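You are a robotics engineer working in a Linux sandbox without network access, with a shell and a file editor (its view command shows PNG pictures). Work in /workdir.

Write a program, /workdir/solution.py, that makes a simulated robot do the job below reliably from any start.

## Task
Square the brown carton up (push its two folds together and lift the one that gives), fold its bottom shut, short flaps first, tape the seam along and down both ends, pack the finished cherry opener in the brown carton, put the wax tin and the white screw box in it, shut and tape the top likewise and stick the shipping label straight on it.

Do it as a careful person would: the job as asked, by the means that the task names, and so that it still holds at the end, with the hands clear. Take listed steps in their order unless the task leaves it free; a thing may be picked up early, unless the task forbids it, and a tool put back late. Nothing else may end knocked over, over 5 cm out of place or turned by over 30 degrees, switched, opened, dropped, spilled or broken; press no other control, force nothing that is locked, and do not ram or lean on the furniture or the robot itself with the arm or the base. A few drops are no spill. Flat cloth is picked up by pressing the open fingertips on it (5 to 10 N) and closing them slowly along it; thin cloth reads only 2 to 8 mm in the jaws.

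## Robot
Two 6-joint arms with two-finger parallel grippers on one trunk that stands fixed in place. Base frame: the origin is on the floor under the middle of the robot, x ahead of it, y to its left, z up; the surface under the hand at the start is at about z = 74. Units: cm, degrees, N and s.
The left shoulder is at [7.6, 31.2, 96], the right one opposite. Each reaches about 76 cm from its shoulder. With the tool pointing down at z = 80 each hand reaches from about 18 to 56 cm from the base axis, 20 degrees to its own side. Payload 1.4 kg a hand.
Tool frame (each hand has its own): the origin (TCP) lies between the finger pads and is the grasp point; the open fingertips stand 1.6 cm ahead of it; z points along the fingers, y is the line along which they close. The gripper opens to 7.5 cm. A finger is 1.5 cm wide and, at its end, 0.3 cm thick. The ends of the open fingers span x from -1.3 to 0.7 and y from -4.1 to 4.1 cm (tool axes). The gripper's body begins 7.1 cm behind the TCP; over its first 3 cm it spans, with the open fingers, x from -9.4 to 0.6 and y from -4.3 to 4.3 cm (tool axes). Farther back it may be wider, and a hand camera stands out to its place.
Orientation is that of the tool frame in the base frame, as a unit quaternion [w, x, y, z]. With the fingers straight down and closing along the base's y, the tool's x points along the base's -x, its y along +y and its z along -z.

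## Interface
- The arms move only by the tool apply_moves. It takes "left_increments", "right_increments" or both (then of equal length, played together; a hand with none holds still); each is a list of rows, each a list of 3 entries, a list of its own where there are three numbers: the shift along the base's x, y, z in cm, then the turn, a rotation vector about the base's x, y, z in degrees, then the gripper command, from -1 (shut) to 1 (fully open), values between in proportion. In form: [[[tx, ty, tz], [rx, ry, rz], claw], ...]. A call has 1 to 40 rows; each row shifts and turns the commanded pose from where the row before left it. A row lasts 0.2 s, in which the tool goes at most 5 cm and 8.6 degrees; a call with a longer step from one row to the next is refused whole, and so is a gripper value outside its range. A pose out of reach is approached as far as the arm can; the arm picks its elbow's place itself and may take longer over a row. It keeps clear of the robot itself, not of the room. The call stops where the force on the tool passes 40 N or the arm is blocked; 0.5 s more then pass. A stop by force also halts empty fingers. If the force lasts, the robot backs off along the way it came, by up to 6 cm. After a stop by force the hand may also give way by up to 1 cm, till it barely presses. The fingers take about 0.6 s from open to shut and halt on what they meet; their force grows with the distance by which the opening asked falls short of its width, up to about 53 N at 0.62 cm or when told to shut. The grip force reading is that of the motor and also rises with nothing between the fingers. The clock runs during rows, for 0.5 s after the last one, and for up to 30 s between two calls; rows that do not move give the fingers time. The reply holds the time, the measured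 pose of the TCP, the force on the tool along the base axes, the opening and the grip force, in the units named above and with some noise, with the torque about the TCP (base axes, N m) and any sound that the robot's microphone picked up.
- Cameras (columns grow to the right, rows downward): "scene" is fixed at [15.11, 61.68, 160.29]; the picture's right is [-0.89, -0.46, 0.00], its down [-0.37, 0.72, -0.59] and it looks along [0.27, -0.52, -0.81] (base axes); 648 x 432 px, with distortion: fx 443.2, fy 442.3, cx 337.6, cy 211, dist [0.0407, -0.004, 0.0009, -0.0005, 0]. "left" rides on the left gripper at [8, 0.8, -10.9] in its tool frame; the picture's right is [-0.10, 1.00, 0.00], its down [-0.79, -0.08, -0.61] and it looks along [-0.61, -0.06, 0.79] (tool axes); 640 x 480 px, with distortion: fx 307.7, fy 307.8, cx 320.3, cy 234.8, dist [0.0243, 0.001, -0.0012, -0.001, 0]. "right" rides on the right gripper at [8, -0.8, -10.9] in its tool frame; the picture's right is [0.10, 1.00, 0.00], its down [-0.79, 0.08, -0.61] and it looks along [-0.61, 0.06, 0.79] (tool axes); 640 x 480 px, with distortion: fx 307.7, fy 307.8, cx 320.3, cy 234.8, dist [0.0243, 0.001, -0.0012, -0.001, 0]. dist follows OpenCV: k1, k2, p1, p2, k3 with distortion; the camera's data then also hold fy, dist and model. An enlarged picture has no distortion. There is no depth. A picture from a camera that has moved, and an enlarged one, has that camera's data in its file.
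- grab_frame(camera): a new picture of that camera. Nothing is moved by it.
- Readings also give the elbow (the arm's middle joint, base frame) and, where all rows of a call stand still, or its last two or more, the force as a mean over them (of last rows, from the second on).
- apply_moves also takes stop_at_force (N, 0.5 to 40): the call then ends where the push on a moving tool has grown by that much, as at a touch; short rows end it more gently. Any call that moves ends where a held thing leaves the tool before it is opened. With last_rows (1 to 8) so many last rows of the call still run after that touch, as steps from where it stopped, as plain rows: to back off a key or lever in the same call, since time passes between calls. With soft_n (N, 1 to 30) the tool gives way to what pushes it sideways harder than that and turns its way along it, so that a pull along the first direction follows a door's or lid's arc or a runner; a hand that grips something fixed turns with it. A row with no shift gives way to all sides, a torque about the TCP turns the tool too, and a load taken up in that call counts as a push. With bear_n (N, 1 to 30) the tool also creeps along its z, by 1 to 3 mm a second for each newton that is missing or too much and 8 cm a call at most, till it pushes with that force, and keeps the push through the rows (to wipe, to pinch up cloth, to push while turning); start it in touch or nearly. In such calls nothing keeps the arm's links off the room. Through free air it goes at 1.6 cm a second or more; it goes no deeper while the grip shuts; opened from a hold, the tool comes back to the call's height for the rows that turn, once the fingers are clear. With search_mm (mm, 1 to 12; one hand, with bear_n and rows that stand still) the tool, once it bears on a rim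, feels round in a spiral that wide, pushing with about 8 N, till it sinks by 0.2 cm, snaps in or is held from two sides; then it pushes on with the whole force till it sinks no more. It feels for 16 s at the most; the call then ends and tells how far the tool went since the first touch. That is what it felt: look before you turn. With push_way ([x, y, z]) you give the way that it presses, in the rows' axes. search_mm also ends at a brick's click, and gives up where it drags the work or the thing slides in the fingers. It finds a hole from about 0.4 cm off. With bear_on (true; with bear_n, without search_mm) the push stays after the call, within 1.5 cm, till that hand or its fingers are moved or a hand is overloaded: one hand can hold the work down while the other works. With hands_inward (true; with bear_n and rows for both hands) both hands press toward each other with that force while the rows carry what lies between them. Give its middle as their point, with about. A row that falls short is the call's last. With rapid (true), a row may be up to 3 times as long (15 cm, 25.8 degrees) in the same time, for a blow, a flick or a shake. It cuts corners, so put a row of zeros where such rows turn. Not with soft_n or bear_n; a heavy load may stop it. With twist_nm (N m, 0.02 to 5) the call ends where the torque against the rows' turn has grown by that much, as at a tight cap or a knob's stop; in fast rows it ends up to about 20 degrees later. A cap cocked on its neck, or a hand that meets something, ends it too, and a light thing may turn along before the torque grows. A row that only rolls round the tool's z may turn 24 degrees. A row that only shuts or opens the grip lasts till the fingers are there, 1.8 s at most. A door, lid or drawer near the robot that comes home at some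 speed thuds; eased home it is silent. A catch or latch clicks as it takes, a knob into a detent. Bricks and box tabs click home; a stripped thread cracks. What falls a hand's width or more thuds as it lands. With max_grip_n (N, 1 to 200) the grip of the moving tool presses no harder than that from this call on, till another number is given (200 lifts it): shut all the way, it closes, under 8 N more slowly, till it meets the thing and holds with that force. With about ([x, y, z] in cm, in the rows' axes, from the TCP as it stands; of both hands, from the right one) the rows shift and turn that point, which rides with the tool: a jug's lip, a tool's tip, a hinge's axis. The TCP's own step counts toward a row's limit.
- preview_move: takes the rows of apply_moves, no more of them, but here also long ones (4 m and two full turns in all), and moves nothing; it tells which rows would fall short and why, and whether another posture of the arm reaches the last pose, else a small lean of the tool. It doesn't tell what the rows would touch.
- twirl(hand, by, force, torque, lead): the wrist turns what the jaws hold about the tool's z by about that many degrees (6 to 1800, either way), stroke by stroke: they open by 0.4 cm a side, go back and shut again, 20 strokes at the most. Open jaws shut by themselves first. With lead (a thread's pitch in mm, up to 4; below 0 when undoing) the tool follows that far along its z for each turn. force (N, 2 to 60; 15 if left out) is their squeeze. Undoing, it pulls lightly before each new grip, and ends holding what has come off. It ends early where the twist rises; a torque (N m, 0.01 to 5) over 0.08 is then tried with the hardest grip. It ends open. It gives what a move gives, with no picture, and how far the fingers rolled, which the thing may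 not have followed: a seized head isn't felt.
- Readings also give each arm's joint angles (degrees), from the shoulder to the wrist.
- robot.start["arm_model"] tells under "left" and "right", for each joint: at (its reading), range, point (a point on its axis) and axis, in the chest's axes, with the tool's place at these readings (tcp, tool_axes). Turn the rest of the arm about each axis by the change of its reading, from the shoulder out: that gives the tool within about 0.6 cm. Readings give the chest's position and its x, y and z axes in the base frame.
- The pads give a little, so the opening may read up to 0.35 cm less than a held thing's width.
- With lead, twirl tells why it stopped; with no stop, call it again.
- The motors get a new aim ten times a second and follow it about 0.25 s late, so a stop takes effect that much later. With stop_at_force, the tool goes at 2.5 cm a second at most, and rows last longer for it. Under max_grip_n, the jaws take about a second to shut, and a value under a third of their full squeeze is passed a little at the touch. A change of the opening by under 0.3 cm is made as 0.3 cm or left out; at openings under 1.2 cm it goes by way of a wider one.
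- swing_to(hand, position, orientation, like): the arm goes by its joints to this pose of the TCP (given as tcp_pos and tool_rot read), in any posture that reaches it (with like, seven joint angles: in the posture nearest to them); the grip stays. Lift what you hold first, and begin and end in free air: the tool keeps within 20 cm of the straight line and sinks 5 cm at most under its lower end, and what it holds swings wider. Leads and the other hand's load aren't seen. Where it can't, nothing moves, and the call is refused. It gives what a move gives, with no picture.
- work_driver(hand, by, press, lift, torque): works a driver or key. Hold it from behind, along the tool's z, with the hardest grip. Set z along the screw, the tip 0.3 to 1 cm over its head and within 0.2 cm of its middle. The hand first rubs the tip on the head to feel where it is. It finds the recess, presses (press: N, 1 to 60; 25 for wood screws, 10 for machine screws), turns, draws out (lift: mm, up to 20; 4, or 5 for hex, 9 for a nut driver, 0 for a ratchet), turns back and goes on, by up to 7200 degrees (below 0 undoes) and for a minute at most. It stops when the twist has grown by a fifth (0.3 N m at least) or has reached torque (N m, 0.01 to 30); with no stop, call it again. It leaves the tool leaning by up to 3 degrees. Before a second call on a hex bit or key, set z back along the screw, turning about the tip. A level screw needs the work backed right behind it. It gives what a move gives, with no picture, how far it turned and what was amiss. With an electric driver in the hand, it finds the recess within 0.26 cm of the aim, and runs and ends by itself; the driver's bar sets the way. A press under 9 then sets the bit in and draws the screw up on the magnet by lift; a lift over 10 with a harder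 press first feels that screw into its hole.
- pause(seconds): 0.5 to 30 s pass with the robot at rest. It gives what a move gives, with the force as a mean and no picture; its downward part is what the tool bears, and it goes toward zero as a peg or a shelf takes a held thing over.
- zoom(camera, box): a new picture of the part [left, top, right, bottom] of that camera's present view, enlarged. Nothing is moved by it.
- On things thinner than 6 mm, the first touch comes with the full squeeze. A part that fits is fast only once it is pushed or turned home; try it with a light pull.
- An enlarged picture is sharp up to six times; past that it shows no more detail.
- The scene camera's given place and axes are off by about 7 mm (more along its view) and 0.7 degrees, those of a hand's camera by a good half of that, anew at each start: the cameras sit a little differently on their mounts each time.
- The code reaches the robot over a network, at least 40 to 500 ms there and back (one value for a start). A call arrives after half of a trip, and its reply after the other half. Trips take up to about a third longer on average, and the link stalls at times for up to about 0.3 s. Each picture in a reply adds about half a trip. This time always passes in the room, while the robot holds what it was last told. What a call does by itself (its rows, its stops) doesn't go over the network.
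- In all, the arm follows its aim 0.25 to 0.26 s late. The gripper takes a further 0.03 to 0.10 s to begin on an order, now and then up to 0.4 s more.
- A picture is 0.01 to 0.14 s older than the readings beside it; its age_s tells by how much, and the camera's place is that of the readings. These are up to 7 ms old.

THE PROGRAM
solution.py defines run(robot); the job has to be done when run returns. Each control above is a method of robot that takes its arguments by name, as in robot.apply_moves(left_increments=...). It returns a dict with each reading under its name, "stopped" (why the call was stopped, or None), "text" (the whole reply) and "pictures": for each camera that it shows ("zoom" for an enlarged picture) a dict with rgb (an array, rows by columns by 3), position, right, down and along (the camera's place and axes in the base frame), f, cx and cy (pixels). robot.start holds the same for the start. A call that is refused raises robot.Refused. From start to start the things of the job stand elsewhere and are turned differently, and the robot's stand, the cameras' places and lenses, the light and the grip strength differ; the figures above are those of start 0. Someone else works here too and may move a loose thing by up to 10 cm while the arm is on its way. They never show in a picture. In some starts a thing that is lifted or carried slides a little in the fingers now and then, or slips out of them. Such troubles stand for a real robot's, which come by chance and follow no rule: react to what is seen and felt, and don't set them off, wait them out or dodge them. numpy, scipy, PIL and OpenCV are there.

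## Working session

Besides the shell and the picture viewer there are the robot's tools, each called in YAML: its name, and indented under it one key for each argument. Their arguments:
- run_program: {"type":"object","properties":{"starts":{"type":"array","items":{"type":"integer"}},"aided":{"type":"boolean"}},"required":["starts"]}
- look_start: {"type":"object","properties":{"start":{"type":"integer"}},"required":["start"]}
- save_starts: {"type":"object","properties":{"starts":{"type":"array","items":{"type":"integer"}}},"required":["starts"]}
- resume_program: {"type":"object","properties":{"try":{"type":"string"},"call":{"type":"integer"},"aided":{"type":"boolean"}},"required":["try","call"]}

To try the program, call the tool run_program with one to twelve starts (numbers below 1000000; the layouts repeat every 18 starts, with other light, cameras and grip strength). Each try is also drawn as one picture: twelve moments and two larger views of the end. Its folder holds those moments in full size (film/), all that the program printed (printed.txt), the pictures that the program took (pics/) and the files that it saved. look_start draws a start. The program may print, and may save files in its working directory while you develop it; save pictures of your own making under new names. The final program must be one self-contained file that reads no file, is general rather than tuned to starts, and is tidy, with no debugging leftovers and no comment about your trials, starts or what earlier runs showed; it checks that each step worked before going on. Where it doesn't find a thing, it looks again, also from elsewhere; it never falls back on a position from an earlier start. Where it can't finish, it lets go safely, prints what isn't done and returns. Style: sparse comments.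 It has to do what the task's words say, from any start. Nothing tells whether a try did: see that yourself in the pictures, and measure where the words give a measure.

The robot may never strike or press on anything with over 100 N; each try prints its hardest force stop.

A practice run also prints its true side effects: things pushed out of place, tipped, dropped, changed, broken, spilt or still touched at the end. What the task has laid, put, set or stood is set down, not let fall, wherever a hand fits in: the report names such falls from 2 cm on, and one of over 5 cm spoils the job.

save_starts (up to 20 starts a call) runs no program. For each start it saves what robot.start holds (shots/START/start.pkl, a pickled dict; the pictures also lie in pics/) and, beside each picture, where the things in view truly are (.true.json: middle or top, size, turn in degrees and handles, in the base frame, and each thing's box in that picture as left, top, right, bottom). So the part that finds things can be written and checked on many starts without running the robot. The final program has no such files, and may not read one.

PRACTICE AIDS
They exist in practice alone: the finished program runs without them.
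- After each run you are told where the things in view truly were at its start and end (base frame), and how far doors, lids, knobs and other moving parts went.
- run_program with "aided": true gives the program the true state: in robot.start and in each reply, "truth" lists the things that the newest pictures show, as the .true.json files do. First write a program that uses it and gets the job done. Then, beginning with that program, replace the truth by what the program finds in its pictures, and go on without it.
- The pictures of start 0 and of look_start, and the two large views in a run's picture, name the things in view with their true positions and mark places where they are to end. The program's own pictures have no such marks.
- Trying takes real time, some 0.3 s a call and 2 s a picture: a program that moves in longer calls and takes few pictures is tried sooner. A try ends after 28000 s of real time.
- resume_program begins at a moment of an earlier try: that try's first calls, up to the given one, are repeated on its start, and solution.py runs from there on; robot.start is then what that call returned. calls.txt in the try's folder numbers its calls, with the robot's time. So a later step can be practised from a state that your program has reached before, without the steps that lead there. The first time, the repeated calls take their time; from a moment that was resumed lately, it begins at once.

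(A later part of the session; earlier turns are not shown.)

```bash
cd /workdir && cat src/30_vision.py src/40_things.py src/50_eyes.py
```

```text
# ---------------------------------------------------------------- pictures

def hand_solids(opening):
    finger = np.array([(0.7, 0, 1.6), (-1.3, 0, 1.6), (-1.3, 0.4, 1.6), (0.7, 0.4, 1.6), (0.8, 0, -7.1),
                       (-9.4, 0, -7.1), (0.8, 2.8, -6.5), (0.8, 2.6, -4.5), (-4, 3, -5)]) + (0, opening / 2, 0)
    return [block((-9.5, 1.5), (-5.75, 5.75), (-14.7, -6.9))] + [Solid(HERE, finger * (1, s, 1), None) for s in (1, -1)]


class View:
    """An undistorted picture with the pose of its camera."""

    def __init__(self, picture, cast=(0, 0)):
        self.f, self.mid, self.cast = picture["f"], vec(picture["cx"], picture["cy"]), cast
        ideal = np.array([[self.f, 0, self.mid[0]], [0, self.f, self.mid[1]], [0, 0, 1]])
        lens = ideal.copy()
        lens[1, 1] = picture.get("fy", self.f)
        height, width = picture["rgb"].shape[:2]
        u, v = cv2.initUndistortRectifyMap(lens, np.array(picture.get("dist", [0.0] * 5)), None, ideal, (width, height), cv2.CV_32F)
        rgb = cv2.remap(np.ascontiguousarray(picture["rgb"]), u, v, cv2.INTER_LINEAR, borderMode=cv2.BORDER_REPLICATE)
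        self.rgb = cv2.GaussianBlur(rgb, (0, 0), 0.8)
        self.size = vec(width, height)
        self.hidden = self.rim = (u < 0) | (v < 0) | (u > width - 1) | (v > height - 1)
        ahead = unit(vec(*picture["along"]))
        down = unit(np.cross(ahead, picture["right"]))
        self.pose = at(*picture["position"])
        self.pose[:3, :3] = vec(np.cross(down, ahead), down, ahead)

    def tones(self):
        """Log ratios of red to green and of green to blue, and brightness."""
        r, g, b = cv2.split(np.log(self.rgb + np.float32(6)))
        return r - g - np.float32(self.cast[0]), g - b - np.float32(self.cast[1]), np.exp(np.maximum(np.maximum(r, g), b)) - 6

    def project(self, points):
        d = (points - pos(self.pose)) @ self.pose[:3, :3]
        return self.mid + self.f * d[..., :2] / np.maximum(d[..., 2:], 1e-3)

    def ray(self, uv):
        xy = (uv - self.mid) / self.f
        return along(self.pose, vec(xy[..., 0], xy[..., 1], 1))

    def paint(self, solids, grow=0):
        mask = np.zeros(self.rim.shape, np.uint8)
        for solid in solids:
            points = corners([solid])
            depth = (points - pos(self.pose)) @ self.pose[:3, 2] - 1
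            ahead, behind = points[depth > 0], points[depth <= 0]
            if len(ahead):
                share = depth[depth > 0][:, None] / (depth[depth > 0][:, None] - depth[depth <= 0])
                cuts = ahead[:, None] + (behind - ahead[:, None]) * share[..., None]
                uv = self.project(np.vstack([ahead, cuts.reshape(-1, 3)]))
                cv2.fillConvexPoly(mask, cv2.convexHull(np.round(uv * 8).astype(np.int32)), 1, shift=3)
        return (cv2.dilate(mask, np.ones((2 * grow + 1,) * 2, np.uint8)) if grow else mask) > 0

    def paint_balls(self, centres, radii):
        mask = np.zeros(self.rim.shape, np.uint8)
        depths = (centres - pos(self.pose)) @ self.pose[:3, 2]
        for uv, radius, depth in zip(self.project(centres), radii, depths):
            if depth > radius:
                cv2.circle(mask, (int(uv[0]), int(uv[1])), int(self.f * radius / depth) + 4, 1, -1)
        return mask > 0


def sample(image, uv, outside=0.0):
    places = np.clip(uv, -9, 9999).astype(np.float32).reshape(-1, uv.shape[-2], 2)
    got = cv2.remap(np.asarray(image, np.float32), places, None, cv2.INTER_LINEAR, borderValue=outside)
    return got.reshape(uv.shape[:-1] + image.shape[2:])


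def shown(views, colour, points):
    """For each point, how well the views that see it agree with a colour, and how many do see it."""
    total, count = 0, 0
    for view in views:
        uv = view.project(points)
        seen = sample(view.hidden, uv, 1.0) == 0
        total, count = total + seen * sample(colour(*view.tones()), uv), count + seen
    return total / np.maximum(count, 1), count


def outline(view, solids, pitch=6):
    """Points on the solids' common silhouette, as corner pairs and shares between them, with outward normals."""
    points = corners(solids)
    firsts = np.cumsum([0] + [len(s.corners) for s in solids])
    edges = np.vstack([s.edges + k for s, k in zip(solids, firsts)])
    span = norm(np.diff(view.project(points)[edges], axis=1)[:, 0], axis=1)
    count = np.clip(np.round(span / pitch), span > 2.5, 80).astype(int)
    pairs = np.repeat(edges, count, axis=0)
    share = np.concatenate([(np.arange(n) + 0.5) / max(n, 1) for n in count])[:, None]
    a, b = points[pairs[:, 0]], points[pairs[:, 1]]
    marks = a + (b - a) * share
    uv = view.project(marks)
    normal = unit((view.project(marks + (b - a) * 1e-3) - uv)[:, ::-1] * (1, -1))
    if not len(uv):
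        return pairs, share, normal
    one, other = sample(view.paint(solids), np.array([uv + 1.5 * normal, uv - 1.5 * normal]))
    keep = (np.abs(one - other) > 0.7) & ((marks - pos(view.pose)) @ view.pose[:3, 2] > 3)
    keep &= np.all((uv > 6) & (uv < view.size - 7), axis=1)
    return pairs[keep], share[keep], (normal * np.sign(other - one)[:, None])[keep]


def find_edges(view, score, uv, normal, reach):
    """How far along each normal the thing ends in the picture, whether it does, and whether that could be seen."""
    steps = np.arange(-reach - 4, reach + 5)
    lines = uv[:, None] + normal[:, None] * steps[:, None]
    inside, hidden = sample(score, lines) / 255, sample(view.hidden, lines, 1.0) > 0
    k = np.arange(4, len(steps) - 4)
    drop = (inside[:, k - 2] + inside[:, k - 3] - inside[:, k + 2] - inside[:, k + 3]) / 2
    drop[hidden[:, k - 4] | hidden[:, k] | hidden[:, k + 4]] = 0
    change = norm(np.gradient(sample(view.rgb, lines), axis=1), axis=2)
    sharp = change[:, k] / (change[:, k] + 15)
    best = np.argmax((drop > 0.4) * (drop + sharp) * (1 - 0.35 * np.abs(steps[k]) / reach), axis=1)
    rows = np.arange(len(uv))
    near = k[best][:, None] + np.arange(-2, 3)
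    weight = change[rows[:, None], near] ** 2 + 1e-6
    return (steps[near] * weight).sum(1) / weight.sum(1), drop[rows, best] > 0.4, ~hidden[:, reach:reach + 9].any(1)


def fit(views, model, guess, spread, reaches=(24, 14, 8, 4, 3), start=None):
    """Fit a model's silhouettes to pictures; model(x) gives solids by their colour and may move the cameras.

    Returns the parameters and the share of the visible outline that matches."""
    guess, spread = np.array(guess, float), np.array(spread, float)
    x = np.array(guess if start is None else start, float)
    free = np.flatnonzero(spread)
    scores = [(view, colour, (255 * colour(*view.tones())).astype(np.uint8)) for view in views for colour in model(x)]

    def seen(x):
        points = {colour: corners(solids) for colour, solids in model(x).items()}
        return [view.project(points[colour][pairs[:, 0]] * (1 - share) + points[colour][pairs[:, 1]] * share)
                for (view, colour, _), (pairs, share, _) in zip(scores, marks)]

    def across(x):
        return np.concatenate([(uv * mark[2]).sum(1) for uv, mark in zip(seen(x), marks)])

    for reach in reaches:
        parts = model(x)
        marks = [outline(view, parts[colour]) for view, colour, _ in scores]
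        found = [find_edges(view, score, uv, mark[2], reach)
                 for (view, _, score), uv, mark in zip(scores, seen(x), marks) if len(uv)]
        if not found:
            return x, 0.0
        gap, good, clear = (np.concatenate(part) for part in zip(*found))
        now = across(x)
        slope = np.column_stack([across(x + np.eye(len(x))[i] * spread[i] * 0.01) - now for i in free]) * 100
        step = np.zeros(len(free))
        for scale in (reach, reach / 2, reach / 4, reach / 4):
            weight = good / (1 + ((gap - slope @ step) / scale) ** 2) / (2 + reach / 2) ** 2
            step = np.linalg.solve(slope.T @ (slope * weight[:, None]) + np.eye(len(free)),
                                   slope.T @ (weight * gap) - (x - guess)[free] / spread[free])
        x[free] += step * spread[free]
    size = norm(np.ptp(corners(sum(model(x).values(), [])), axis=0))
    return x, np.sum(good & (np.abs(gap - slope @ step) < 0.7 * reach)) / max(clear.sum(), 2 * size)


def search(views, colour, solids, height, xs, ys, yaws, taken=(), count=3, cell=0.5):
    """The likeliest places (x, y, yaw) of a shape whose section at this height has a colour."""
    X, Y = np.meshgrid(np.arange(*xs, cell), np.arange(*ys, cell))
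    score, seen = shown(views, colour, vec(X, Y, height))
    for solid in taken:
        score[distance(vec(X, Y, np.c_[[0.5, 3]][..., None] + TABLE), solid).min(0) < 0.7] = 0
    plan = ((score - 0.4) * (seen > 0)).astype(np.float32)
    half = int(norm(corners(solids)[:, :2], axis=1).max() / cell) + 5
    matches = []
    for angle in yaws:
        shape = np.zeros((2 * half + 1,) * 2, np.float32)
        for solid in placed(rz(angle), solids):
            cv2.fillConvexPoly(shape, cv2.convexHull(np.round(corners([solid])[:, :2] / cell + half).astype(np.int32)), 1)
        ring = cv2.dilate(shape, np.ones((9, 9), np.uint8)) - cv2.dilate(shape, np.ones((3, 3), np.uint8))
        matches.append(cv2.filter2D(plan, -1, shape / shape.sum() - 0.7 * ring / ring.sum(), borderType=cv2.BORDER_CONSTANT))
    best, angles = np.max(matches, 0), np.argmax(matches, 0)
    places = []
    for _ in range(count):
        k = best.argmax()
        places.append(vec(X.flat[k], Y.flat[k], yaws[angles.flat[k]]))
        best[np.hypot(X - X.flat[k], Y - Y.flat[k]) < 4] = -9
    return places


# ---------------------------------------------------------------- things

TABLE, TABLE_HALF = 74.0, vec(31.5, 47.3)
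TABLE_TOP = block((-90, 150), (-150, 150), (0, TABLE))


def brown(red, yellow, bright):
    return ramp(red + yellow, 0.2, 0.36) * ramp(red, 0.0, 0.08) * ramp(bright, 25, 45)


def cherry(red, yellow, bright):
    return ramp(red, 0.24, 0.32) * ramp(red - 0.7 * yellow, 0, 0.06)


def green(red, yellow, bright):
    return ramp(-red, 0.03, 0.09) * ramp(yellow - red, 0.08, 0.16) * ramp(yellow, -0.08, 0)


def blue(red, yellow, bright):
    return ramp(-red - yellow, 0.25, 0.5) * ramp(-yellow, 0.05, 0.2)


def orange(red, yellow, bright):
    return ramp(yellow, 0.38, 0.5) * ramp(red, 0.16, 0.24)


def lemon(red, yellow, bright):
    return ramp(yellow - 2 * np.abs(red), 0.05, 0.25) * ramp(yellow, 0.25, 0.45)


def white(red, yellow, bright):
    return ramp(-np.abs(red) - np.abs(yellow), -0.24, -0.14) * ramp(bright, 105, 165)


def white_or_blue(red, yellow, bright):
    return (1 - green(red, yellow, bright)) * ramp(-red - yellow, -0.25, -0.12) * ramp(bright + 60 * np.minimum(yellow, 0), 55, 85)


def on_table(x):
    return at(x[0], x[1], TABLE) @ rz(x[2])


BOARD, FLAT = 0.36, 2
LONG, WIDE, HIGH, FLAP = 30.0, 16.4, 12.1, 8.3
LYING = WIDE / 2 + BOARD


def carton_solids(shear=90, bottom=(0, 0, 0, 0), top=(0, 0, 0, 0)):
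    """The carton about its middle, front wall toward -z, bottom toward -x. Flap angles: front, left, back, right."""
    wall, solids = at(0, (WIDE * sincos(shear)[1] - LONG) / 2, -WIDE / 2), []
    for i, (length, bend) in enumerate(((LONG, 180 - shear), (WIDE, shear)) * 2):
        half = HIGH / 2 - BOARD * (i % 2)
        solids.append(block((-HIGH / 2, HIGH / 2), (-0.1, length + 0.1), (-BOARD, 0), wall))
        for end, angles in ((-1, bottom), (1, top)):
            solids.append(block((0, end * FLAP), (0.15, length - 0.15), (-BOARD / 2, BOARD / 2),
                                wall @ at(end * half, 0, -BOARD / 2) @ ry(-end * angles[i])))
        wall = wall @ at(y=length) @ rx(bend)
    return solids


# The gun lying on its side plate: the roller stands on the origin, the handle points toward -x.
GUN_RISE, HANDLE_Y = 2.9, 3.45
HANDLE = prism([(HANDLE_Y + y, GUN_RISE + z) for s in (1, -1) for y, z in s * vec([1.1, 0.7, -0.7, -1.1], [1.45, 1.85, 1.85, 1.45])],
               -29.4, -16.8, rz(90) @ rx(90))
ROLL, HUB, ROLLER = drum(-10.6, 5.95, 5.4, 0.5, 5.3), drum(-10.6, 5.95, 3.4, 5.3, 5.4), drum(0, 0, 1.2, 0.5, 5.3, 10)
LEADER = prism([(-6.3, 9.1), (-6.4, 9), (-1.1, -0.5), (-1, -0.4)], 0.5, 5.3)

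OPENER_SIDE = np.array([(-13.9, 3), (-13, 5.5), (-11, 6.6), (-8, 7.25), (-5, 7), (-2, 6.3), (1, 5.1), (3.5, 3.9),
                        (5.3, 2.55), (10, 2.45), (11.5, 3.3), (13, 3.1), (13.8, 2)])
OPENER = [prism(np.vstack([part, part[::-1] * (1, -1)]), 0, 1.9) for part in (OPENER_SIDE[:9], OPENER_SIDE[8:10], OPENER_SIDE[9:])]
TIN, BOX = drum(0, 0, 2.5, 0, 2.2), block((-2.75, 2.75), (-2, 2), (0, 2))
LABEL_RISE = 7.5
LABEL = block((-5.7, 5.7), (-3.8, 3.8), (LABEL_RISE, LABEL_RISE + 0.02))

# looks: solids by colour; mark: what is searched for first, and at which height; bulk: what the arms keep off.
Kind = namedtuple("Kind", "looks mark yaws bulk")
KINDS = {
    "table": Kind({green: [block(*np.outer(TABLE_HALF, (-1, 1)), (-0.02, 0))]}, None, [0],
                  [block((-150, 60), (-90, -47.3), (-60, 150)), block((32, 60), (-90, 90), (-60, 150)),
                   block((-14, 60), (47.3, 120), (-60, 16.5)), block((12, 60), (49, 120), (0, 34))]),
    "leaflet": Kind({white: [block((0, 0.3), (-21, 21), (0, 29.7), ry(27))]}, (white, [block((0, 2.5), (-21, 21), (0, 1))], 0),
                    np.arange(-24, 25, 3), [block((0, 12), (-21, 21), (0, 29.7), ry(27))]),
    "gun": Kind({blue: [HANDLE, HUB], orange: [ROLL]}, (blue, [HANDLE, HUB], 4.8), np.arange(0, 360, 5),
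                [HANDLE, block((-6, 1.2), (-1.2, 4), (0, 5.8))]
                + [block((-5, 5), (-2.7, 2.7), (0, 5.4), at(-10.6, 5.95) @ rz(angle)) for angle in (0, 60, 120)]),
    "opener": Kind({brown: OPENER}, None, np.arange(0, 360, 6), OPENER + [block((-6, -1), (-6.6, 6.6), (0, 4.1))]),
    "tin": Kind({lemon: [TIN]}, None, [0], [TIN]),
    "label": Kind({white: [LABEL]}, None, np.arange(-60, 61, 6), [LABEL]),
    "box": Kind({white_or_blue: [BOX]}, (white_or_blue, [BOX], 1), np.arange(0, 180, 15), [BOX]),
}
FEEDER = block((-3.3, 8.5), (-6, 6), (0, LABEL_RISE))


# ---------------------------------------------------------------- looking

# Varied postures of the right arm that face the table; the left arm takes their mirror images.
SURVEY = np.array([(7, 2, 116, 60, 11, -50), (66, -11, 153, -4, -43, -75), (50, 32, 79, 60, -9, 6),
                   (64, 25, 88, 78, -21, 99), (-4, -20, 152, 37, 56, 46), (0, -38, 116, 79, 31, 26)])
UNSEEN = [block((0, 100), (-60, 60), (0, 84)), block((48, 100), (-36, 31), (0, 101)), block((27, 100), (35, 90), (0, 95)),
          block((52, 100), (38, 90), (0, 108)), block((-90, 100), (-90, -42.5), (0, 200))]


class Eyes(Motion):
    """Finds things with the hand cameras."""

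    def __init__(self, robot):
        super().__init__(robot)
        for arm in self.arms:
            arm.camera = inv(arm.pose) @ View(robot.start["pictures"][arm.name]).pose
            arm.cast = np.zeros(2)
        self.place = {}

    def snap(self, arm):
        view = View(self.robot.grab_frame(camera=arm.name)["pictures"][arm.name], arm.cast)
        other = self.other(arm)
        view.arm, view.raw, view.opening, view.other = arm, arm.raw, arm.opening, (other.raw, other.opening)
        self.orient(view)
        return view

    def orient(self, view):
        """Place a view's camera and hide what the robot covers in it."""
        arm, other = view.arm, self.other(view.arm)
        hand = arm.tool(view.raw + arm.offset)
        view.pose = hand @ arm.camera
        raw, opening = view.other
        centres, radii = other.balls(raw + other.offset, opening)
        view.hidden = view.rim | view.paint(placed(hand, hand_solids(view.opening)) + [PLATFORM], 4)
        before = np.arange(BARE_ARM)
        if other.load:
            before = before[norm(centres[before] - pos(view.pose), axis=1) < norm(pos(other.pose - view.pose)) + 2]
        view.hidden |= view.paint_balls(centres[before], radii[before])

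    def find_fingertips(self, arm, views):
        """Set the camera's colour cast by the grey gripper, and its place by the two open fingertips."""
        arm.cast += np.median([[tone[420:, 250:390].mean() for tone in view.tones()[:2]] for view in views], 0)
        light = np.sort([view.rgb.max(2) for view in views], 0)[-3:].mean(0)
        view, tips = views[0], vec(0.35, [-4, 4], 1.6)
        view.pose, rays = arm.camera, []
        for u, v in view.project(tips).astype(int):
            patch = light[v - 50:v + 50, u - 60:u + 60]
            dark = patch < (np.percentile(patch, 2) + np.percentile(patch, 50)) / 2
            _, parts = cv2.connectedComponents(cv2.morphologyEx(dark.astype(np.uint8), cv2.MORPH_OPEN, np.ones((3, 3))))
            finger = np.argwhere(parts == np.bincount(parts[-1], dark[-1]).argmax())[:, ::-1]
            rays.append(view.ray(finger[finger[:, 1] < finger[:, 1].min() + 3].mean(0) + (u - 60, v - 50)))
        depths = np.linalg.lstsq(vec(-rays[0], rays[1]), tips[1] - tips[0], rcond=None)[0]
        moved = (tips - rays * depths[:, None]).mean(0) - pos(arm.camera)
        if norm(moved) < 2:
            arm.camera = at(*moved) @ arm.camera
        self.orient(view)

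    def calibrate(self, views):
        """Find the flat carton, and with it how each arm and camera truly stands."""
        for arm in self.arms:
            self.find_fingertips(arm, [view for view in views if view.arm is arm])
        for view in views:
            self.orient(view)
        flat, cameras = carton_solids(FLAT), [arm.camera for arm in self.arms]

        def model(x):
            for arm, camera, own in zip(self.arms, cameras, x[3:].reshape(2, -1)):
                arm.offset, arm.base, arm.camera = own[:6].copy(), at(*own[6:9]), turn(own[9:]) @ camera
            for view in views:
                view.pose = view.arm.tool(view.raw + view.arm.offset) @ view.arm.camera
            return {brown: placed(on_table(x) @ at(z=LYING), flat)}

        place = search(views, brown, flat, TABLE, (5, 90), (-60, 50), np.arange(-44, 45, 4), count=1, cell=1.0)[0]
        spread = np.r_[4, 4, 5, np.tile([2] * 6 + [0.5] * 6, 2)]
        x, match = fit(views, model, np.r_[place, np.zeros(24)], spread, (48, 36, 24, 14, 8, 5, 4))
        if match < 0.6:
            raise Trouble("the flat carton was not found")
        for view in views:
            self.orient(view)
        return x[:3]

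    def viewpoint(self, arm, points, span=(22, 34), way=EZ, cone=40, skip=()):
        """A hand pose whose camera sees some points, above the fingers, from about a given direction."""
        count, draw, points = 3000, self.random, np.atleast_2d(points)
        target = points.mean(0)
        out = unit(unit(way) + unit(draw.randn(count, 3)) * sincos(cone)[0] * draw.rand(count, 1) ** 0.4)
        eyes = target + out * draw.uniform(*span, (count, 1))
        facing = rz(np.degrees(np.arctan2(out[:, 1], out[:, 0]))) @ ry(180 + np.degrees(np.arccos(out[:, 2])))
        cameras = at(*eyes.T) @ facing @ rz(draw.uniform(0, 360, count)) @ rx(-19 if len(points) == 1 else -12)
        poses = cameras @ inv(arm.camera)
        rating = self.rate(arm, poses, room=4)
        sight = target + (eyes - target)[:, None] * np.linspace(0.2, 1, 12)[:, None]
        for solid in [PLATFORM] + [s for name, solids in self.room.items() if name not in skip for s in solids]:
            rating[distance(sight, solid).min(1) < 1.5] *= 0.3
        x, y, z = apply(inv(cameras), points).T
        framed = ((np.abs(x) < 0.95 * z) & (np.abs(y + 0.23 * z) < 0.47 * z)).mean(0)
        merit = rating + 2 * out @ unit(way) + 4 * framed - norm(arm.solve(poses)[0] - arm.q, axis=1) / 400
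        if rating.max() < 0.15:
            raise Trouble(f"the {arm.name} camera cannot be brought there")
        return poses[np.argmax(merit - 9 * (rating < 0.15))]

    def look(self, arm, target, *where, **how):
        self.travel(arm, self.viewpoint(arm, target, *where, **how))
        arm.idle = not arm.load
        return self.snap(arm)

    def note(self, name, pose):
        self.place[name] = pose
        self.room[name] = placed(pose, KINDS[name].bulk)

    def locate(self, name, views, middle, reach, least=0.5):
        """Note where a thing lies within a region of the table; False if the views do not show it there."""
        kind = KINDS[name]
        colour, solids = next(iter(kind.looks.items()))
        colour, solids, height = kind.mark or (colour, solids, corners(solids)[:, 2].max())
        taken = [s for other, parts in self.room.items() if other not in (name, "top", "table", "feeder", "unseen") for s in parts]
        xs, ys = vec(middle[:2] - reach, middle[:2] + reach)
        places = [vec(*pos(self.place[name])[:2], yaw(self.place[name]))] if name in self.place else []
        fits = [fit(views, lambda x: {c: placed(on_table(x), parts) for c, parts in kind.looks.items()},
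                    place, (2, 2, 10 if len(kind.yaws) > 1 else 0.5), (18, 12, 8, 5, 4))
                for place in places + search(views, colour, solids, TABLE + height, xs, ys, kind.yaws, taken)]
        place, match = max(fits, key=lambda f: f[1])
        if match > least:
            self.note(name, on_table(place))
        return match > least

    def find(self, name, arm):
        """Look at a thing's last place, then ever farther round."""
        table = pos(self.place["table"])
        last = pos(self.place.get(name, self.place["table"]) @ at(*corners(KINDS[name].bulk).mean(0)))
        targets = [last] * 2 + sorted(table + vec(*grid([-14, 16], [-34, 0, 34]), 2), key=lambda p: norm(p - last))
        for k, target in enumerate(targets):
            eye = arm if k < 2 or abs(target[1]) < 20 else self.arms[int(target[1] < 0)]
            try:
                view = self.look(eye, target, (22, 34) if k == 0 else (32, 48), EZ - 0.2 * k % 0.6 * EX, 50, (name, "feeder"))
            except Trouble:
                continue
            if self.locate(name, [view], target, 30, 0.55):
                return self.place[name]
        raise Trouble(f"the {name} was not found")

    def survey(self):
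        self.room, views = {"unseen": UNSEEN, "top": [TABLE_TOP]}, []
        for arm in self.arms:
            self.rest(arm)
        for arm in self.arms:
            for q in SURVEY * vec(-arm.side, 1, 1, 1, -arm.side, -arm.side):
                self.travel(arm, arm.tool(q))
                views.append(self.snap(arm))
            for x in (36, 64):
                views.append(self.look(arm, vec(x, 35 * arm.side - 4, TABLE), (36, 50), cone=50, skip=("unseen",)))
            self.rest(arm)
        carton = self.calibrate(views)
        self.room["carton"] = placed(on_table(carton) @ at(z=LYING), carton_solids(FLAT))
        if not self.locate("table", views, vec(50, 0), vec(50, 70), 0.15):
            raise Trouble("the table's edges were not found")
        found = {name: self.locate(name, views, pos(self.place["table"]), TABLE_HALF + 1, 0.45) for name in list(KINDS)[1:]}
        if found["leaflet"]:
            del self.room["unseen"]
        for name in found:
            if not found[name]:
                self.find(name, self.left)
        self.room.pop("unseen", None)
        self.room["feeder"] = placed(self.place["label"], [FEEDER])
        return carton
```

```bash
cd /workdir && cat src/60_carton.py
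```

```text
# ---------------------------------------------------------------- the carton

WORK_SPOT = vec(37, 0)
RISE = {1: HIGH / 2 + FLAP, 0: LYING, -1: HIGH / 2 + BOARD}  # by quarter turns: bottom up, lying, upright
SHEAR, FLAPS, LONG_FLAPS, SHORT_FLAPS = 3, slice(4, 8), slice(4, 8, 2), slice(5, 8, 2)
# A long flap's angle, and the push inward and downward that it takes there.
CREASE = np.array([(0, 10, 20, 30, 45, 60, 75, 90), (1, 4, 6.5, 8, 8, 6, 3, 0), (0, 0.7, 2.3, 4.5, 5.5, 5.5, 6, 9)])
FORK = 2.0  # with one fingertip on the table, this opening sets the other level with the raised fold


def lean(arm, pitch, inward, camera=1):
    """A hand set by its fingertips, leaning in from its own side, the camera outside (1) or inside (-1)."""
    return ry(pitch) @ rz(-arm.side * inward) @ ry(90) @ rz(90 * arm.side * camera) @ BY_TIP


def lower_fold(shear, x):
    return at(x, (LONG + WIDE * sincos(shear)[1]) / 2)


def edge_points(solids):
    ends = np.vstack([corners([solid])[solid.edges] for solid in solids])
    points = np.linspace(ends[:, 0], ends[:, 1], 7).reshape(-1, 3)
    return points[np.unique(np.round(points / 1.5), axis=0, return_index=True)[1]]


class Carton(Eyes):
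    """Shapes and turns the carton. Its state: x, y, yaw, shear, and the four flaps of the end in work."""

    def __init__(self, robot):
        super().__init__(robot)
        self.state, self.turns, self.sealed, self.packed, self.doubted = None, 0, False, {}, None

    def look_round(self):
        self.state = np.r_[self.survey(), FLAT, np.zeros(4)]

    def shape(self, shear, flaps):
        return carton_solids(shear, *(([90] * 4, flaps) if self.sealed else (flaps, [0] * 4)))

    def standing(self, state, turns):
        return placed(on_table(state) @ at(z=RISE[turns]) @ ry(90 * turns), self.shape(state[SHEAR], state[FLAPS]))

    def note_carton(self, part=slice(0), value=0):
        self.state[part] = value
        self.room["carton"] = self.standing(self.state, self.turns)
        for name, pose in self.packed.items():
            self.room["carton"] += placed(on_table(self.state) @ pose, KINDS[name].bulk)

    @property
    def mouth(self):
        """The middle of the upper end, at the long flaps' hinges."""
        return on_table(self.state) @ at(z=RISE[self.turns] + HIGH / 2)

    def long_flap(self, side):
        return 5 + side * self.turns

    def fit_carton(self, views, state, turns, loose=False, reaches=(36, 24, 14, 8, 5, 4)):
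        """The state that fits the views best, and the match. Each camera may wobble a little."""
        cameras = [view.pose for view in views]
        inside = [block((-7.5, 7.5), (-14, 14), (1, HIGH))] if turns else []

        def model(x):
            for view, camera, wobble in zip(views, cameras, x[8:].reshape(-1, 3)):
                view.pose = camera @ at(z=-30) @ turn(wobble) @ at(z=30)
            return {brown: self.standing(x, turns) + placed(on_table(x), inside)}

        spread = np.where(loose, 15, np.r_[3, 3, 8, 1 if self.sealed else 4, np.ones(4)])
        wobbles = np.tile((0.25, 0.25, 0.4), len(views))
        x, match = fit(views, model, np.r_[state, 0 * wobbles], np.r_[spread, wobbles], reaches)
        model(np.r_[state, 0 * wobbles])
        return x[:8], match

    def see_carton(self, *doubts, glances=()):
        """Measure the carton and return the views; doubts are other states, as (part, value), that it may be in."""
        states, loose = np.tile(self.state, (len(doubts) + 1, 1)), np.zeros(8, bool)
        for state, (part, value) in zip(states[1:], doubts):
            state[part], loose[part] = value, True
        shifts = sorted(vec(*grid([0, -8, 8], [0, -8, 8], [0, -30, 30])), key=norm)
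        for span in ((32, 46), (40, 55)):
            points = corners(self.room["carton"])
            views = [self.look(arm, points, span, vec(-0.3, 0.6 * arm.side, 0.9), 40, ("carton",)) for arm in self.arms if not arm.load]
            best = 0, self.state, self.turns
            for k, shift in enumerate(shifts):
                for turns in sorted(RISE, key=lambda turns: turns != self.turns):
                    for j, state in enumerate(states if best[0] < (0.68 if k < 9 else 0.55) else []):
                        state, match = self.fit_carton([*views, *glances], state + np.r_[shift, np.zeros(5)], turns, loose & (state < 80))
                        best = max(best, (match - 0.1 * (turns != self.turns) - 0.02 * (j + k > 0), state, turns), key=lambda b: b[0])
            if best[0] > 0.55:
                _, self.state, self.turns = best
                self.note_carton()
                return [*views, *glances]
        raise Trouble("the carton was not found")

    def confirm_carton(self):
        """A last glance from where the hands hover. A doubt that a full look has laid to rest is not raised again."""
        views = [self.snap(arm) for arm in self.arms if not arm.load]
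        state, match = self.fit_carton(views, self.state, self.turns, reaches=(30, 16, 10, 7))
        doubted, self.doubted = self.doubted, None
        if (match < 0.4 or norm(state[:2] - self.state[:2]) > 2.3) and (doubted is None or norm(doubted - self.state[:2]) > 1):
            self.doubted = self.state[:2].copy()
            raise Trouble("the carton is not where it was")

    def gap(self, points, skip=("carton",)):
        """The least gap between each stack of points and what stands on or over the table."""
        solids = [PLATFORM] + [s for name, parts in self.room.items() if name not in ("top", *skip) for s in parts]
        return np.min([distance(points, solid).min(-1) for solid in solids], 0)

    def footing(self, spots):
        """By how much the standing carton would keep within the table's near edge at each spot."""
        return apply(inv(self.place["table"]), spots)[..., 0] + TABLE_HALF[0] - LYING

    def fold_pose(self, arm, frame, shear, gap=0, fork=FORK):
        """The left fingertips on the lower fold, which is the frame's origin; the right ones on the fold that rises."""
        if arm is self.left:
            slant = np.interp(shear, (20, 95, 120), (22, 35, 58))
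            return frame @ at(0, 0.3 + gap, 0.15 + 0.7 * ramp(shear, 25, 50)) @ rx(-slant) @ DOWN @ BY_TIP
        s, c = sincos(shear)
        fold = frame @ at(0, -LONG - WIDE * c - gap, BOARD + WIDE * s - (0 if fork else 0.7))
        return fold @ rx(np.interp(shear, (12, 110), (21, 50)) if fork else 5) @ DOWN @ BY_TIP @ at(y=-fork / 2 - 0.3)

    def rate_folds(self, frames, shears, fork=FORK):
        return np.min([self.rate(arm, self.fold_pose(arm, frames[:, None], vec(*shears), 0.9, fork), 1.5,
                                 skip=("carton", "arms", "top"), width=width) for arm, width in zip(self.arms, (0, fork))], (0, 2))

    def along_folds(self, shears, fork):
        """Where along the folds the hands have most room."""
        xs = np.linspace(-5, 5, 11)
        return xs[np.argmax(self.rate_folds(on_table(self.state) @ lower_fold(shears[0], xs), shears, fork) - np.abs(xs) / 40)]

    def pinch(self, frames, shear, force, press=0, gap=0):
        s, c = sincos(shear)
        push = unit(vec(0, LONG + WIDE * c, -WIDE * s)) * vec(force)
        self.move(self.left.way(self.fold_pose(self.left, frames, shear, gap), vec(0, -push[..., 1], -press)),
                  self.right.way(self.fold_pose(self.right, frames, shear, gap, self.right.width),
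                                 push - vec(0, 0, press * ramp(shear, 10, 4))), step=0.8)

    def take_folds(self, shear, fork, x):
        """Set the fingertips against both folds; returns the lower fold's frame."""
        frame = on_table(self.state) @ lower_fold(shear, x)
        for arm, width in zip(self.arms, (0, fork)):
            self.travel(arm, at(z=7) @ self.fold_pose(arm, frame, shear, 0.9, fork), width)
        self.confirm_carton()
        self.pinch(frame, shear, 0, 3, 0.9)
        if max((arm.pose - arm.goal)[2, 3] for arm in self.arms) > 0.9:
            raise Trouble("a fingertip came down on something")
        self.pinch(frame @ at(y=0.9), shear, vec(0, 7), 3)
        return frame @ at(y=0.9)

    def leave_folds(self, frame, shear, x):
        self.note_carton(slice(4), (*pos(frame @ inv(lower_fold(shear, x)))[:2], yaw(frame), shear))
        self.move(*[arm.way(at(0, arm.side, [1, 3]) @ arm.goal) for arm in self.arms])

    def square_up(self):
        doubts = (SHEAR, FLAT), (SHEAR, 30), (SHEAR, 60), (SHEAR, 88)
        self.see_carton(*doubts)
        if self.state[SHEAR] < 7:
            self.slide_flat()
        if self.state[SHEAR] < 81:
            self.bend_walls(FLAT if self.state[SHEAR] < 7 else self.state[SHEAR])
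            self.see_carton(*doubts)
        if self.state[SHEAR] < 81:
            raise Trouble("the carton is not square")

    def slide_flat(self):
        """Bring the flat carton to where there is room to raise it."""
        x = self.along_folds([FLAT], 0)
        spots = on_table(np.c_[self.state[:3], grid(np.arange(29, 44), self.state[1] + np.arange(-10, 11), np.arange(-8, 9, 4))])
        sweep = edge_points(placed(at(z=LYING), carton_solids(FLAT)) + placed(at(0, WIDE / 2, LYING), carton_solids()))
        merit = np.min([np.max([self.rate_folds(spots @ lower_fold(FLAT, u), (FLAT, 30, 60)) for u in (-5, 0, 2.5, 5)], 0),
                        self.rate_folds(spots @ lower_fold(FLAT, x), [FLAT], 0) + 0.3, self.gap(apply(spots, sweep)) / 2,
                        self.footing(pos(spots))], 0)
        k = np.argmax(merit - (norm(pos(spots)[:, :2] - (WORK_SPOT[0], self.state[1]), axis=1) + np.abs(yaw(spots))) / 50)
        if merit[0] < merit[k] - 0.2:
            first, last = self.take_folds(FLAT, 0, x), spots[k] @ lower_fold(FLAT, x)
            self.pinch(at(z=[0.7, 0.7, 0, 0]) @ [first, last, last, last], FLAT, vec(7, 7, 7, 0))
            self.leave_folds(last, FLAT, x)
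            self.see_carton((SHEAR, 30))

    def bend_walls(self, shear):
        """Push the two folds together, lift the one that gives, and bend the walls past square, since they spring back."""
        x = self.along_folds((shear, 30, 60), FORK)
        frame = self.take_folds(shear, FORK, x)
        squeeze = (10, 20, 35, 60, 130), (20, 14, 9, 7, 5)
        angles = np.linspace(shear, max(shear, 45), 14)
        self.pinch(frame, angles, np.interp(angles, *squeeze), 2 * ramp(angles, 35, 15))
        if not -4.5 < norm(pos(self.left.pose - self.right.pose)) - norm(pos(self.left.goal - self.right.goal)) < 2.2:
            self.pinch(frame, angles[::-1], 6)
            raise Trouble("the folds did not give")

        shifts = np.arange(-14.0, 1)
        merit = np.minimum(self.rate_folds(at(y=shifts) @ frame, [130]), self.rate_folds(at(0, shifts, 3) @ frame, [86]))
        shift = shifts[np.argmax(merit - np.abs(frame[1, 3] - LONG / 2 + shifts - WORK_SPOT[1]) / 25)]
        angles = np.linspace(angles[-1], 127, 20)
        frames = at(y=shift * ramp(angles, angles[0], 108)) @ frame
        self.pinch(frames, angles, np.interp(angles, *squeeze))
        self.pause(7)
        self.pinch(frames[-1], vec(116, 106, 96, 86), vec(4, 3, 2, 0))
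        self.leave_folds(frames[-1], 88, x)

    def best_spot(self, near, turns):
        """The nearest spot that leaves room round the square carton."""
        shifts = vec(*grid(np.arange(-8, 9, 0.5), np.arange(-4, 5)), 0)
        spots, points = vec(*near[:2], 0) + shifts, edge_points(self.standing(np.r_[0, 0, 0, 90, self.state[FLAPS]], turns))
        room = np.minimum(self.gap(points + spots[:, None]), 2 * self.footing(spots))
        return spots[np.argmax(np.minimum(room, 3) - 0.1 * norm(shifts, axis=1))]

    def centre_carton(self, within=2.5):
        self.slide_carton(self.best_spot(WORK_SPOT, self.turns), within)

    def slide_carton(self, spot, within):
        if norm(spot[:2] - self.state[:2]) > within or abs(self.state[2]) > 2.5 * within:
            self.carry(spot, self.turns)

    def turning_spots(self, near, turns):
        """Where the next quarter turn is best begun and ended."""
        best = (-9,)
        for spot in [near] + sorted(vec(*grid([34, 37, 40], [-6, -3, 0, 3])), key=lambda p: norm(p - WORK_SPOT)):
            if best[0] < 0.55:
                ends = self.best_spot(spot, self.turns), self.best_spot(spot, turns)
                best = max(best, (self.plan_carry(*ends, turns)[0], ends), key=lambda b: b[0])
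        return best[1]

    def turn_carton(self, turns):
        self.see_carton()
        while self.turns != turns:
            wanted = self.turns + np.sign(turns - self.turns)
            start, end = self.turning_spots(self.state, wanted)
            if self.plan_carry(self.state[:3], end, wanted)[0] < 0.4:
                self.slide_carton(start, 1)
            self.carry(end, wanted)
            if self.turns != wanted:
                raise Trouble("the carton did not turn over")

    def turn_upright(self):
        self.sealed = True
        self.note_carton(FLAPS, 0)
        self.turn_carton(-1)

    def plan_carry(self, start, end, turns):
        """How well both open hands can take the carton from spot to spot with at most a quarter turn, and their ways."""
        turning = turns - self.turns
        shares = vec(0, 0, 0.25, 0.5, 0.75, 1, 1)
        tilts, points = ry(90 * (self.turns + turning * shares)), edge_points(self.shape(90, self.state[FLAPS]))
        lift = vec(0, 2, 2, 2, 2, 2, 0) * abs(turning)
        path = on_table((start + np.outer(shares, end - start)).T) @ at(z=lift - apply(tilts, points)[..., 2].min(1)) @ tilts
        shifts = np.arange(-6, 6.1, 0.5)[:, None]
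        gaps = np.minimum(self.gap(apply(at(shifts * (lift > 0)) @ path, points)), 2.5)
        shifts = shifts[(gaps - 0.1 * np.abs(shifts)).argmax(0), 0]
        path = at(shifts) @ path @ inv(tilts[3]) @ at(z=2.5 if turning else 1)

        path = path[[0, 0, 0, 1, 2, 3, 4, 5, 6, 6, 6]]
        apart, squeeze = np.r_[2, np.zeros(9), 2], np.r_[0, 0, np.ones(7), 0, 0]
        pitch, inward, camera = grid(np.arange(50, 101, 5), (50, 56, 63, 72), (-1, 1))
        rating, ways = gaps.max(0).min() / 1.5, []
        for arm in self.arms:
            options = path @ at(y=arm.side * (LONG / 2 + 0.6 + apart)) @ lean(arm, pitch, inward + 2 * camera, camera)[:, None]
            push = squeeze[:, None] * (0.7 * EZ - 8 * arm.side * path[:, :3, 1])
            own, k = self.best(arm, options, push=push, skip=("carton", "arms"), width=OPEN)
            rating, ways = min(rating, own), ways + [(arm, options[k], push)]
        return rating, ways

    def carry(self, spot, turns):
        rating, ways = self.plan_carry(self.state[:3], spot, turns)
        if rating < -0.3:
            raise Trouble("there is no room to take hold of the carton")
        for arm, poses, _ in ways:
            self.travel(arm, poses[0], OPEN)
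        self.confirm_carton()
        self.settle(*self.arms, within=0.3)
        self.move(*[arm.way(poses, push) for arm, poses, push in ways], step=1.0, spin=4)
        self.turns = turns
        self.note_carton(slice(3), spot)
        self.see_carton()

    def fold_short_flaps(self):
        """Both at once, and far past level, since they spring back."""
        self.see_carton()
        self.centre_carton()
        angles = np.r_[-15:165:10, 166]
        s, c = sincos(angles)
        ways = []
        for arm in self.arms:
            tips = at(0, arm.side * (LONG / 2 - 6 * s + 0.5 * c), 6 * c + 0.5 * s - 0.3)
            ways.append(self.mouth @ tips @ lean(arm, 85, np.interp(angles, (0, 60, 100, 135, 180), (50, 40, 30, 15, -3))))
            self.travel(arm, ways[-1][0], 0)
        self.confirm_carton()
        self.move(*[arm.way(way, along(self.mouth, vec(0, -2 * arm.side * c, -2 * s))) for arm, way in zip(self.arms, ways)], step=1.3)
        self.pause(6)
        self.move(*[arm.way(way[angles > 30][::-1]) for arm, way in zip(self.arms, ways)])
        self.note_carton(SHORT_FLAPS, 92)
        self.move(*[arm.way(at(0, 4 * arm.side, 2) @ arm.goal) for arm in self.arms])
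        self.see_carton(*[(SHORT_FLAPS, angles) for angles in ((5, 92), (92, 5), (5, 5))])
        if self.state[SHORT_FLAPS].min() < 35:
            raise Trouble("a short flap stands up")
        self.note_carton(SHORT_FLAPS, 92)

    def fold_long_flaps(self):
        doubts = [(LONG_FLAPS, angles) for angles in ((5, 5), (5, 50), (50, 5), (28, 28))]
        self.see_carton(*doubts)
        for side in (1, -1):
            flap = self.long_flap(side)
            if self.state[flap] < 42:
                self.centre_carton()
                self.see_carton((flap, 5), (flap, 28), glances=[self.crease(side, max(self.state[flap], 0))])
            if self.state[flap] < 42:
                raise Trouble("a long flap stands up")

    def crease(self, side, resting):
        """Fold the near (-1) or far (1) long flap with one hand, while the other props the opposite wall."""
        arm, prop = self.arms[::-side]
        angles = np.linspace(resting, 90, 13)
        (s, c), radius = sincos(angles), np.interp(angles, (45, 90), (6.45, 5.2))
        inward, height = radius * s - 0.3 * c, radius * c + 0.3 * s
        tips = self.mouth @ at(side * (LYING - np.r_[inward[0] - 4, inward, 5.6]), 0, np.r_[height[0], height, 7])
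        push, press = (np.interp(angles, CREASE[0], row) * ramp(angles, resting, 1.8 * resting + 1) for row in CREASE[1:])
        overhang, slant = grid(np.arange(0, 41, 5), np.arange(25, 46, 5))
        options = tips @ lean(arm, 90 - side * overhang, slant)[:, None]
        way = options[self.choose(arm, options, (np.abs(overhang - 30) + np.abs(slant - 35)) / 60, skip=("carton", "arms"), width=0)]
        hold = self.prop_poses(prop, -side, *arm.balls(arm.solve(way[::2])[0], 0))

        self.travel(prop, hold[0], 0)
        self.travel(arm, way[0], 0)
        self.confirm_carton()
        self.settle(*self.arms, within=0.3)
        self.move(arm.way(way[1:-1], along(self.mouth, vec(-side * push, 0, -press))),
                  prop.way(hold[1], along(self.mouth, vec(side * push, 0, 0))), step=0.9)
        self.pause(10)
        self.move(arm.way(way[-1]), prop.way(hold[0]))
        self.note_carton(self.long_flap(side), 52)
        return self.snap(arm)

    def prop_poses(self, arm, side, centres, radii):
        """Before and on the near or far wall, clear of the balls that the other arm sweeps."""
        pitch, slant, roll = grid(np.arange(30, 111, 10), np.arange(15, 76, 10), np.arange(0, 181, 30))
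        spots = self.mouth @ at(side * (LYING + vec(2.5, 0.5)), 0, -1.5)
        options = spots @ (lean(arm, pitch, slant) @ at(*TIP) @ rz(-arm.side * roll) @ BY_TIP)[:, None]
        apart = ball_gap(*arm.balls(arm.solve(options[:, 1])[0], 0), centres.reshape(-1, 3), np.tile(radii, len(centres)))
        return options[self.choose(arm, options, np.maximum(2 - apart, 0), push=-8 * side * EX, skip=("arms",), width=0, touch=("carton",), room=1)]
```

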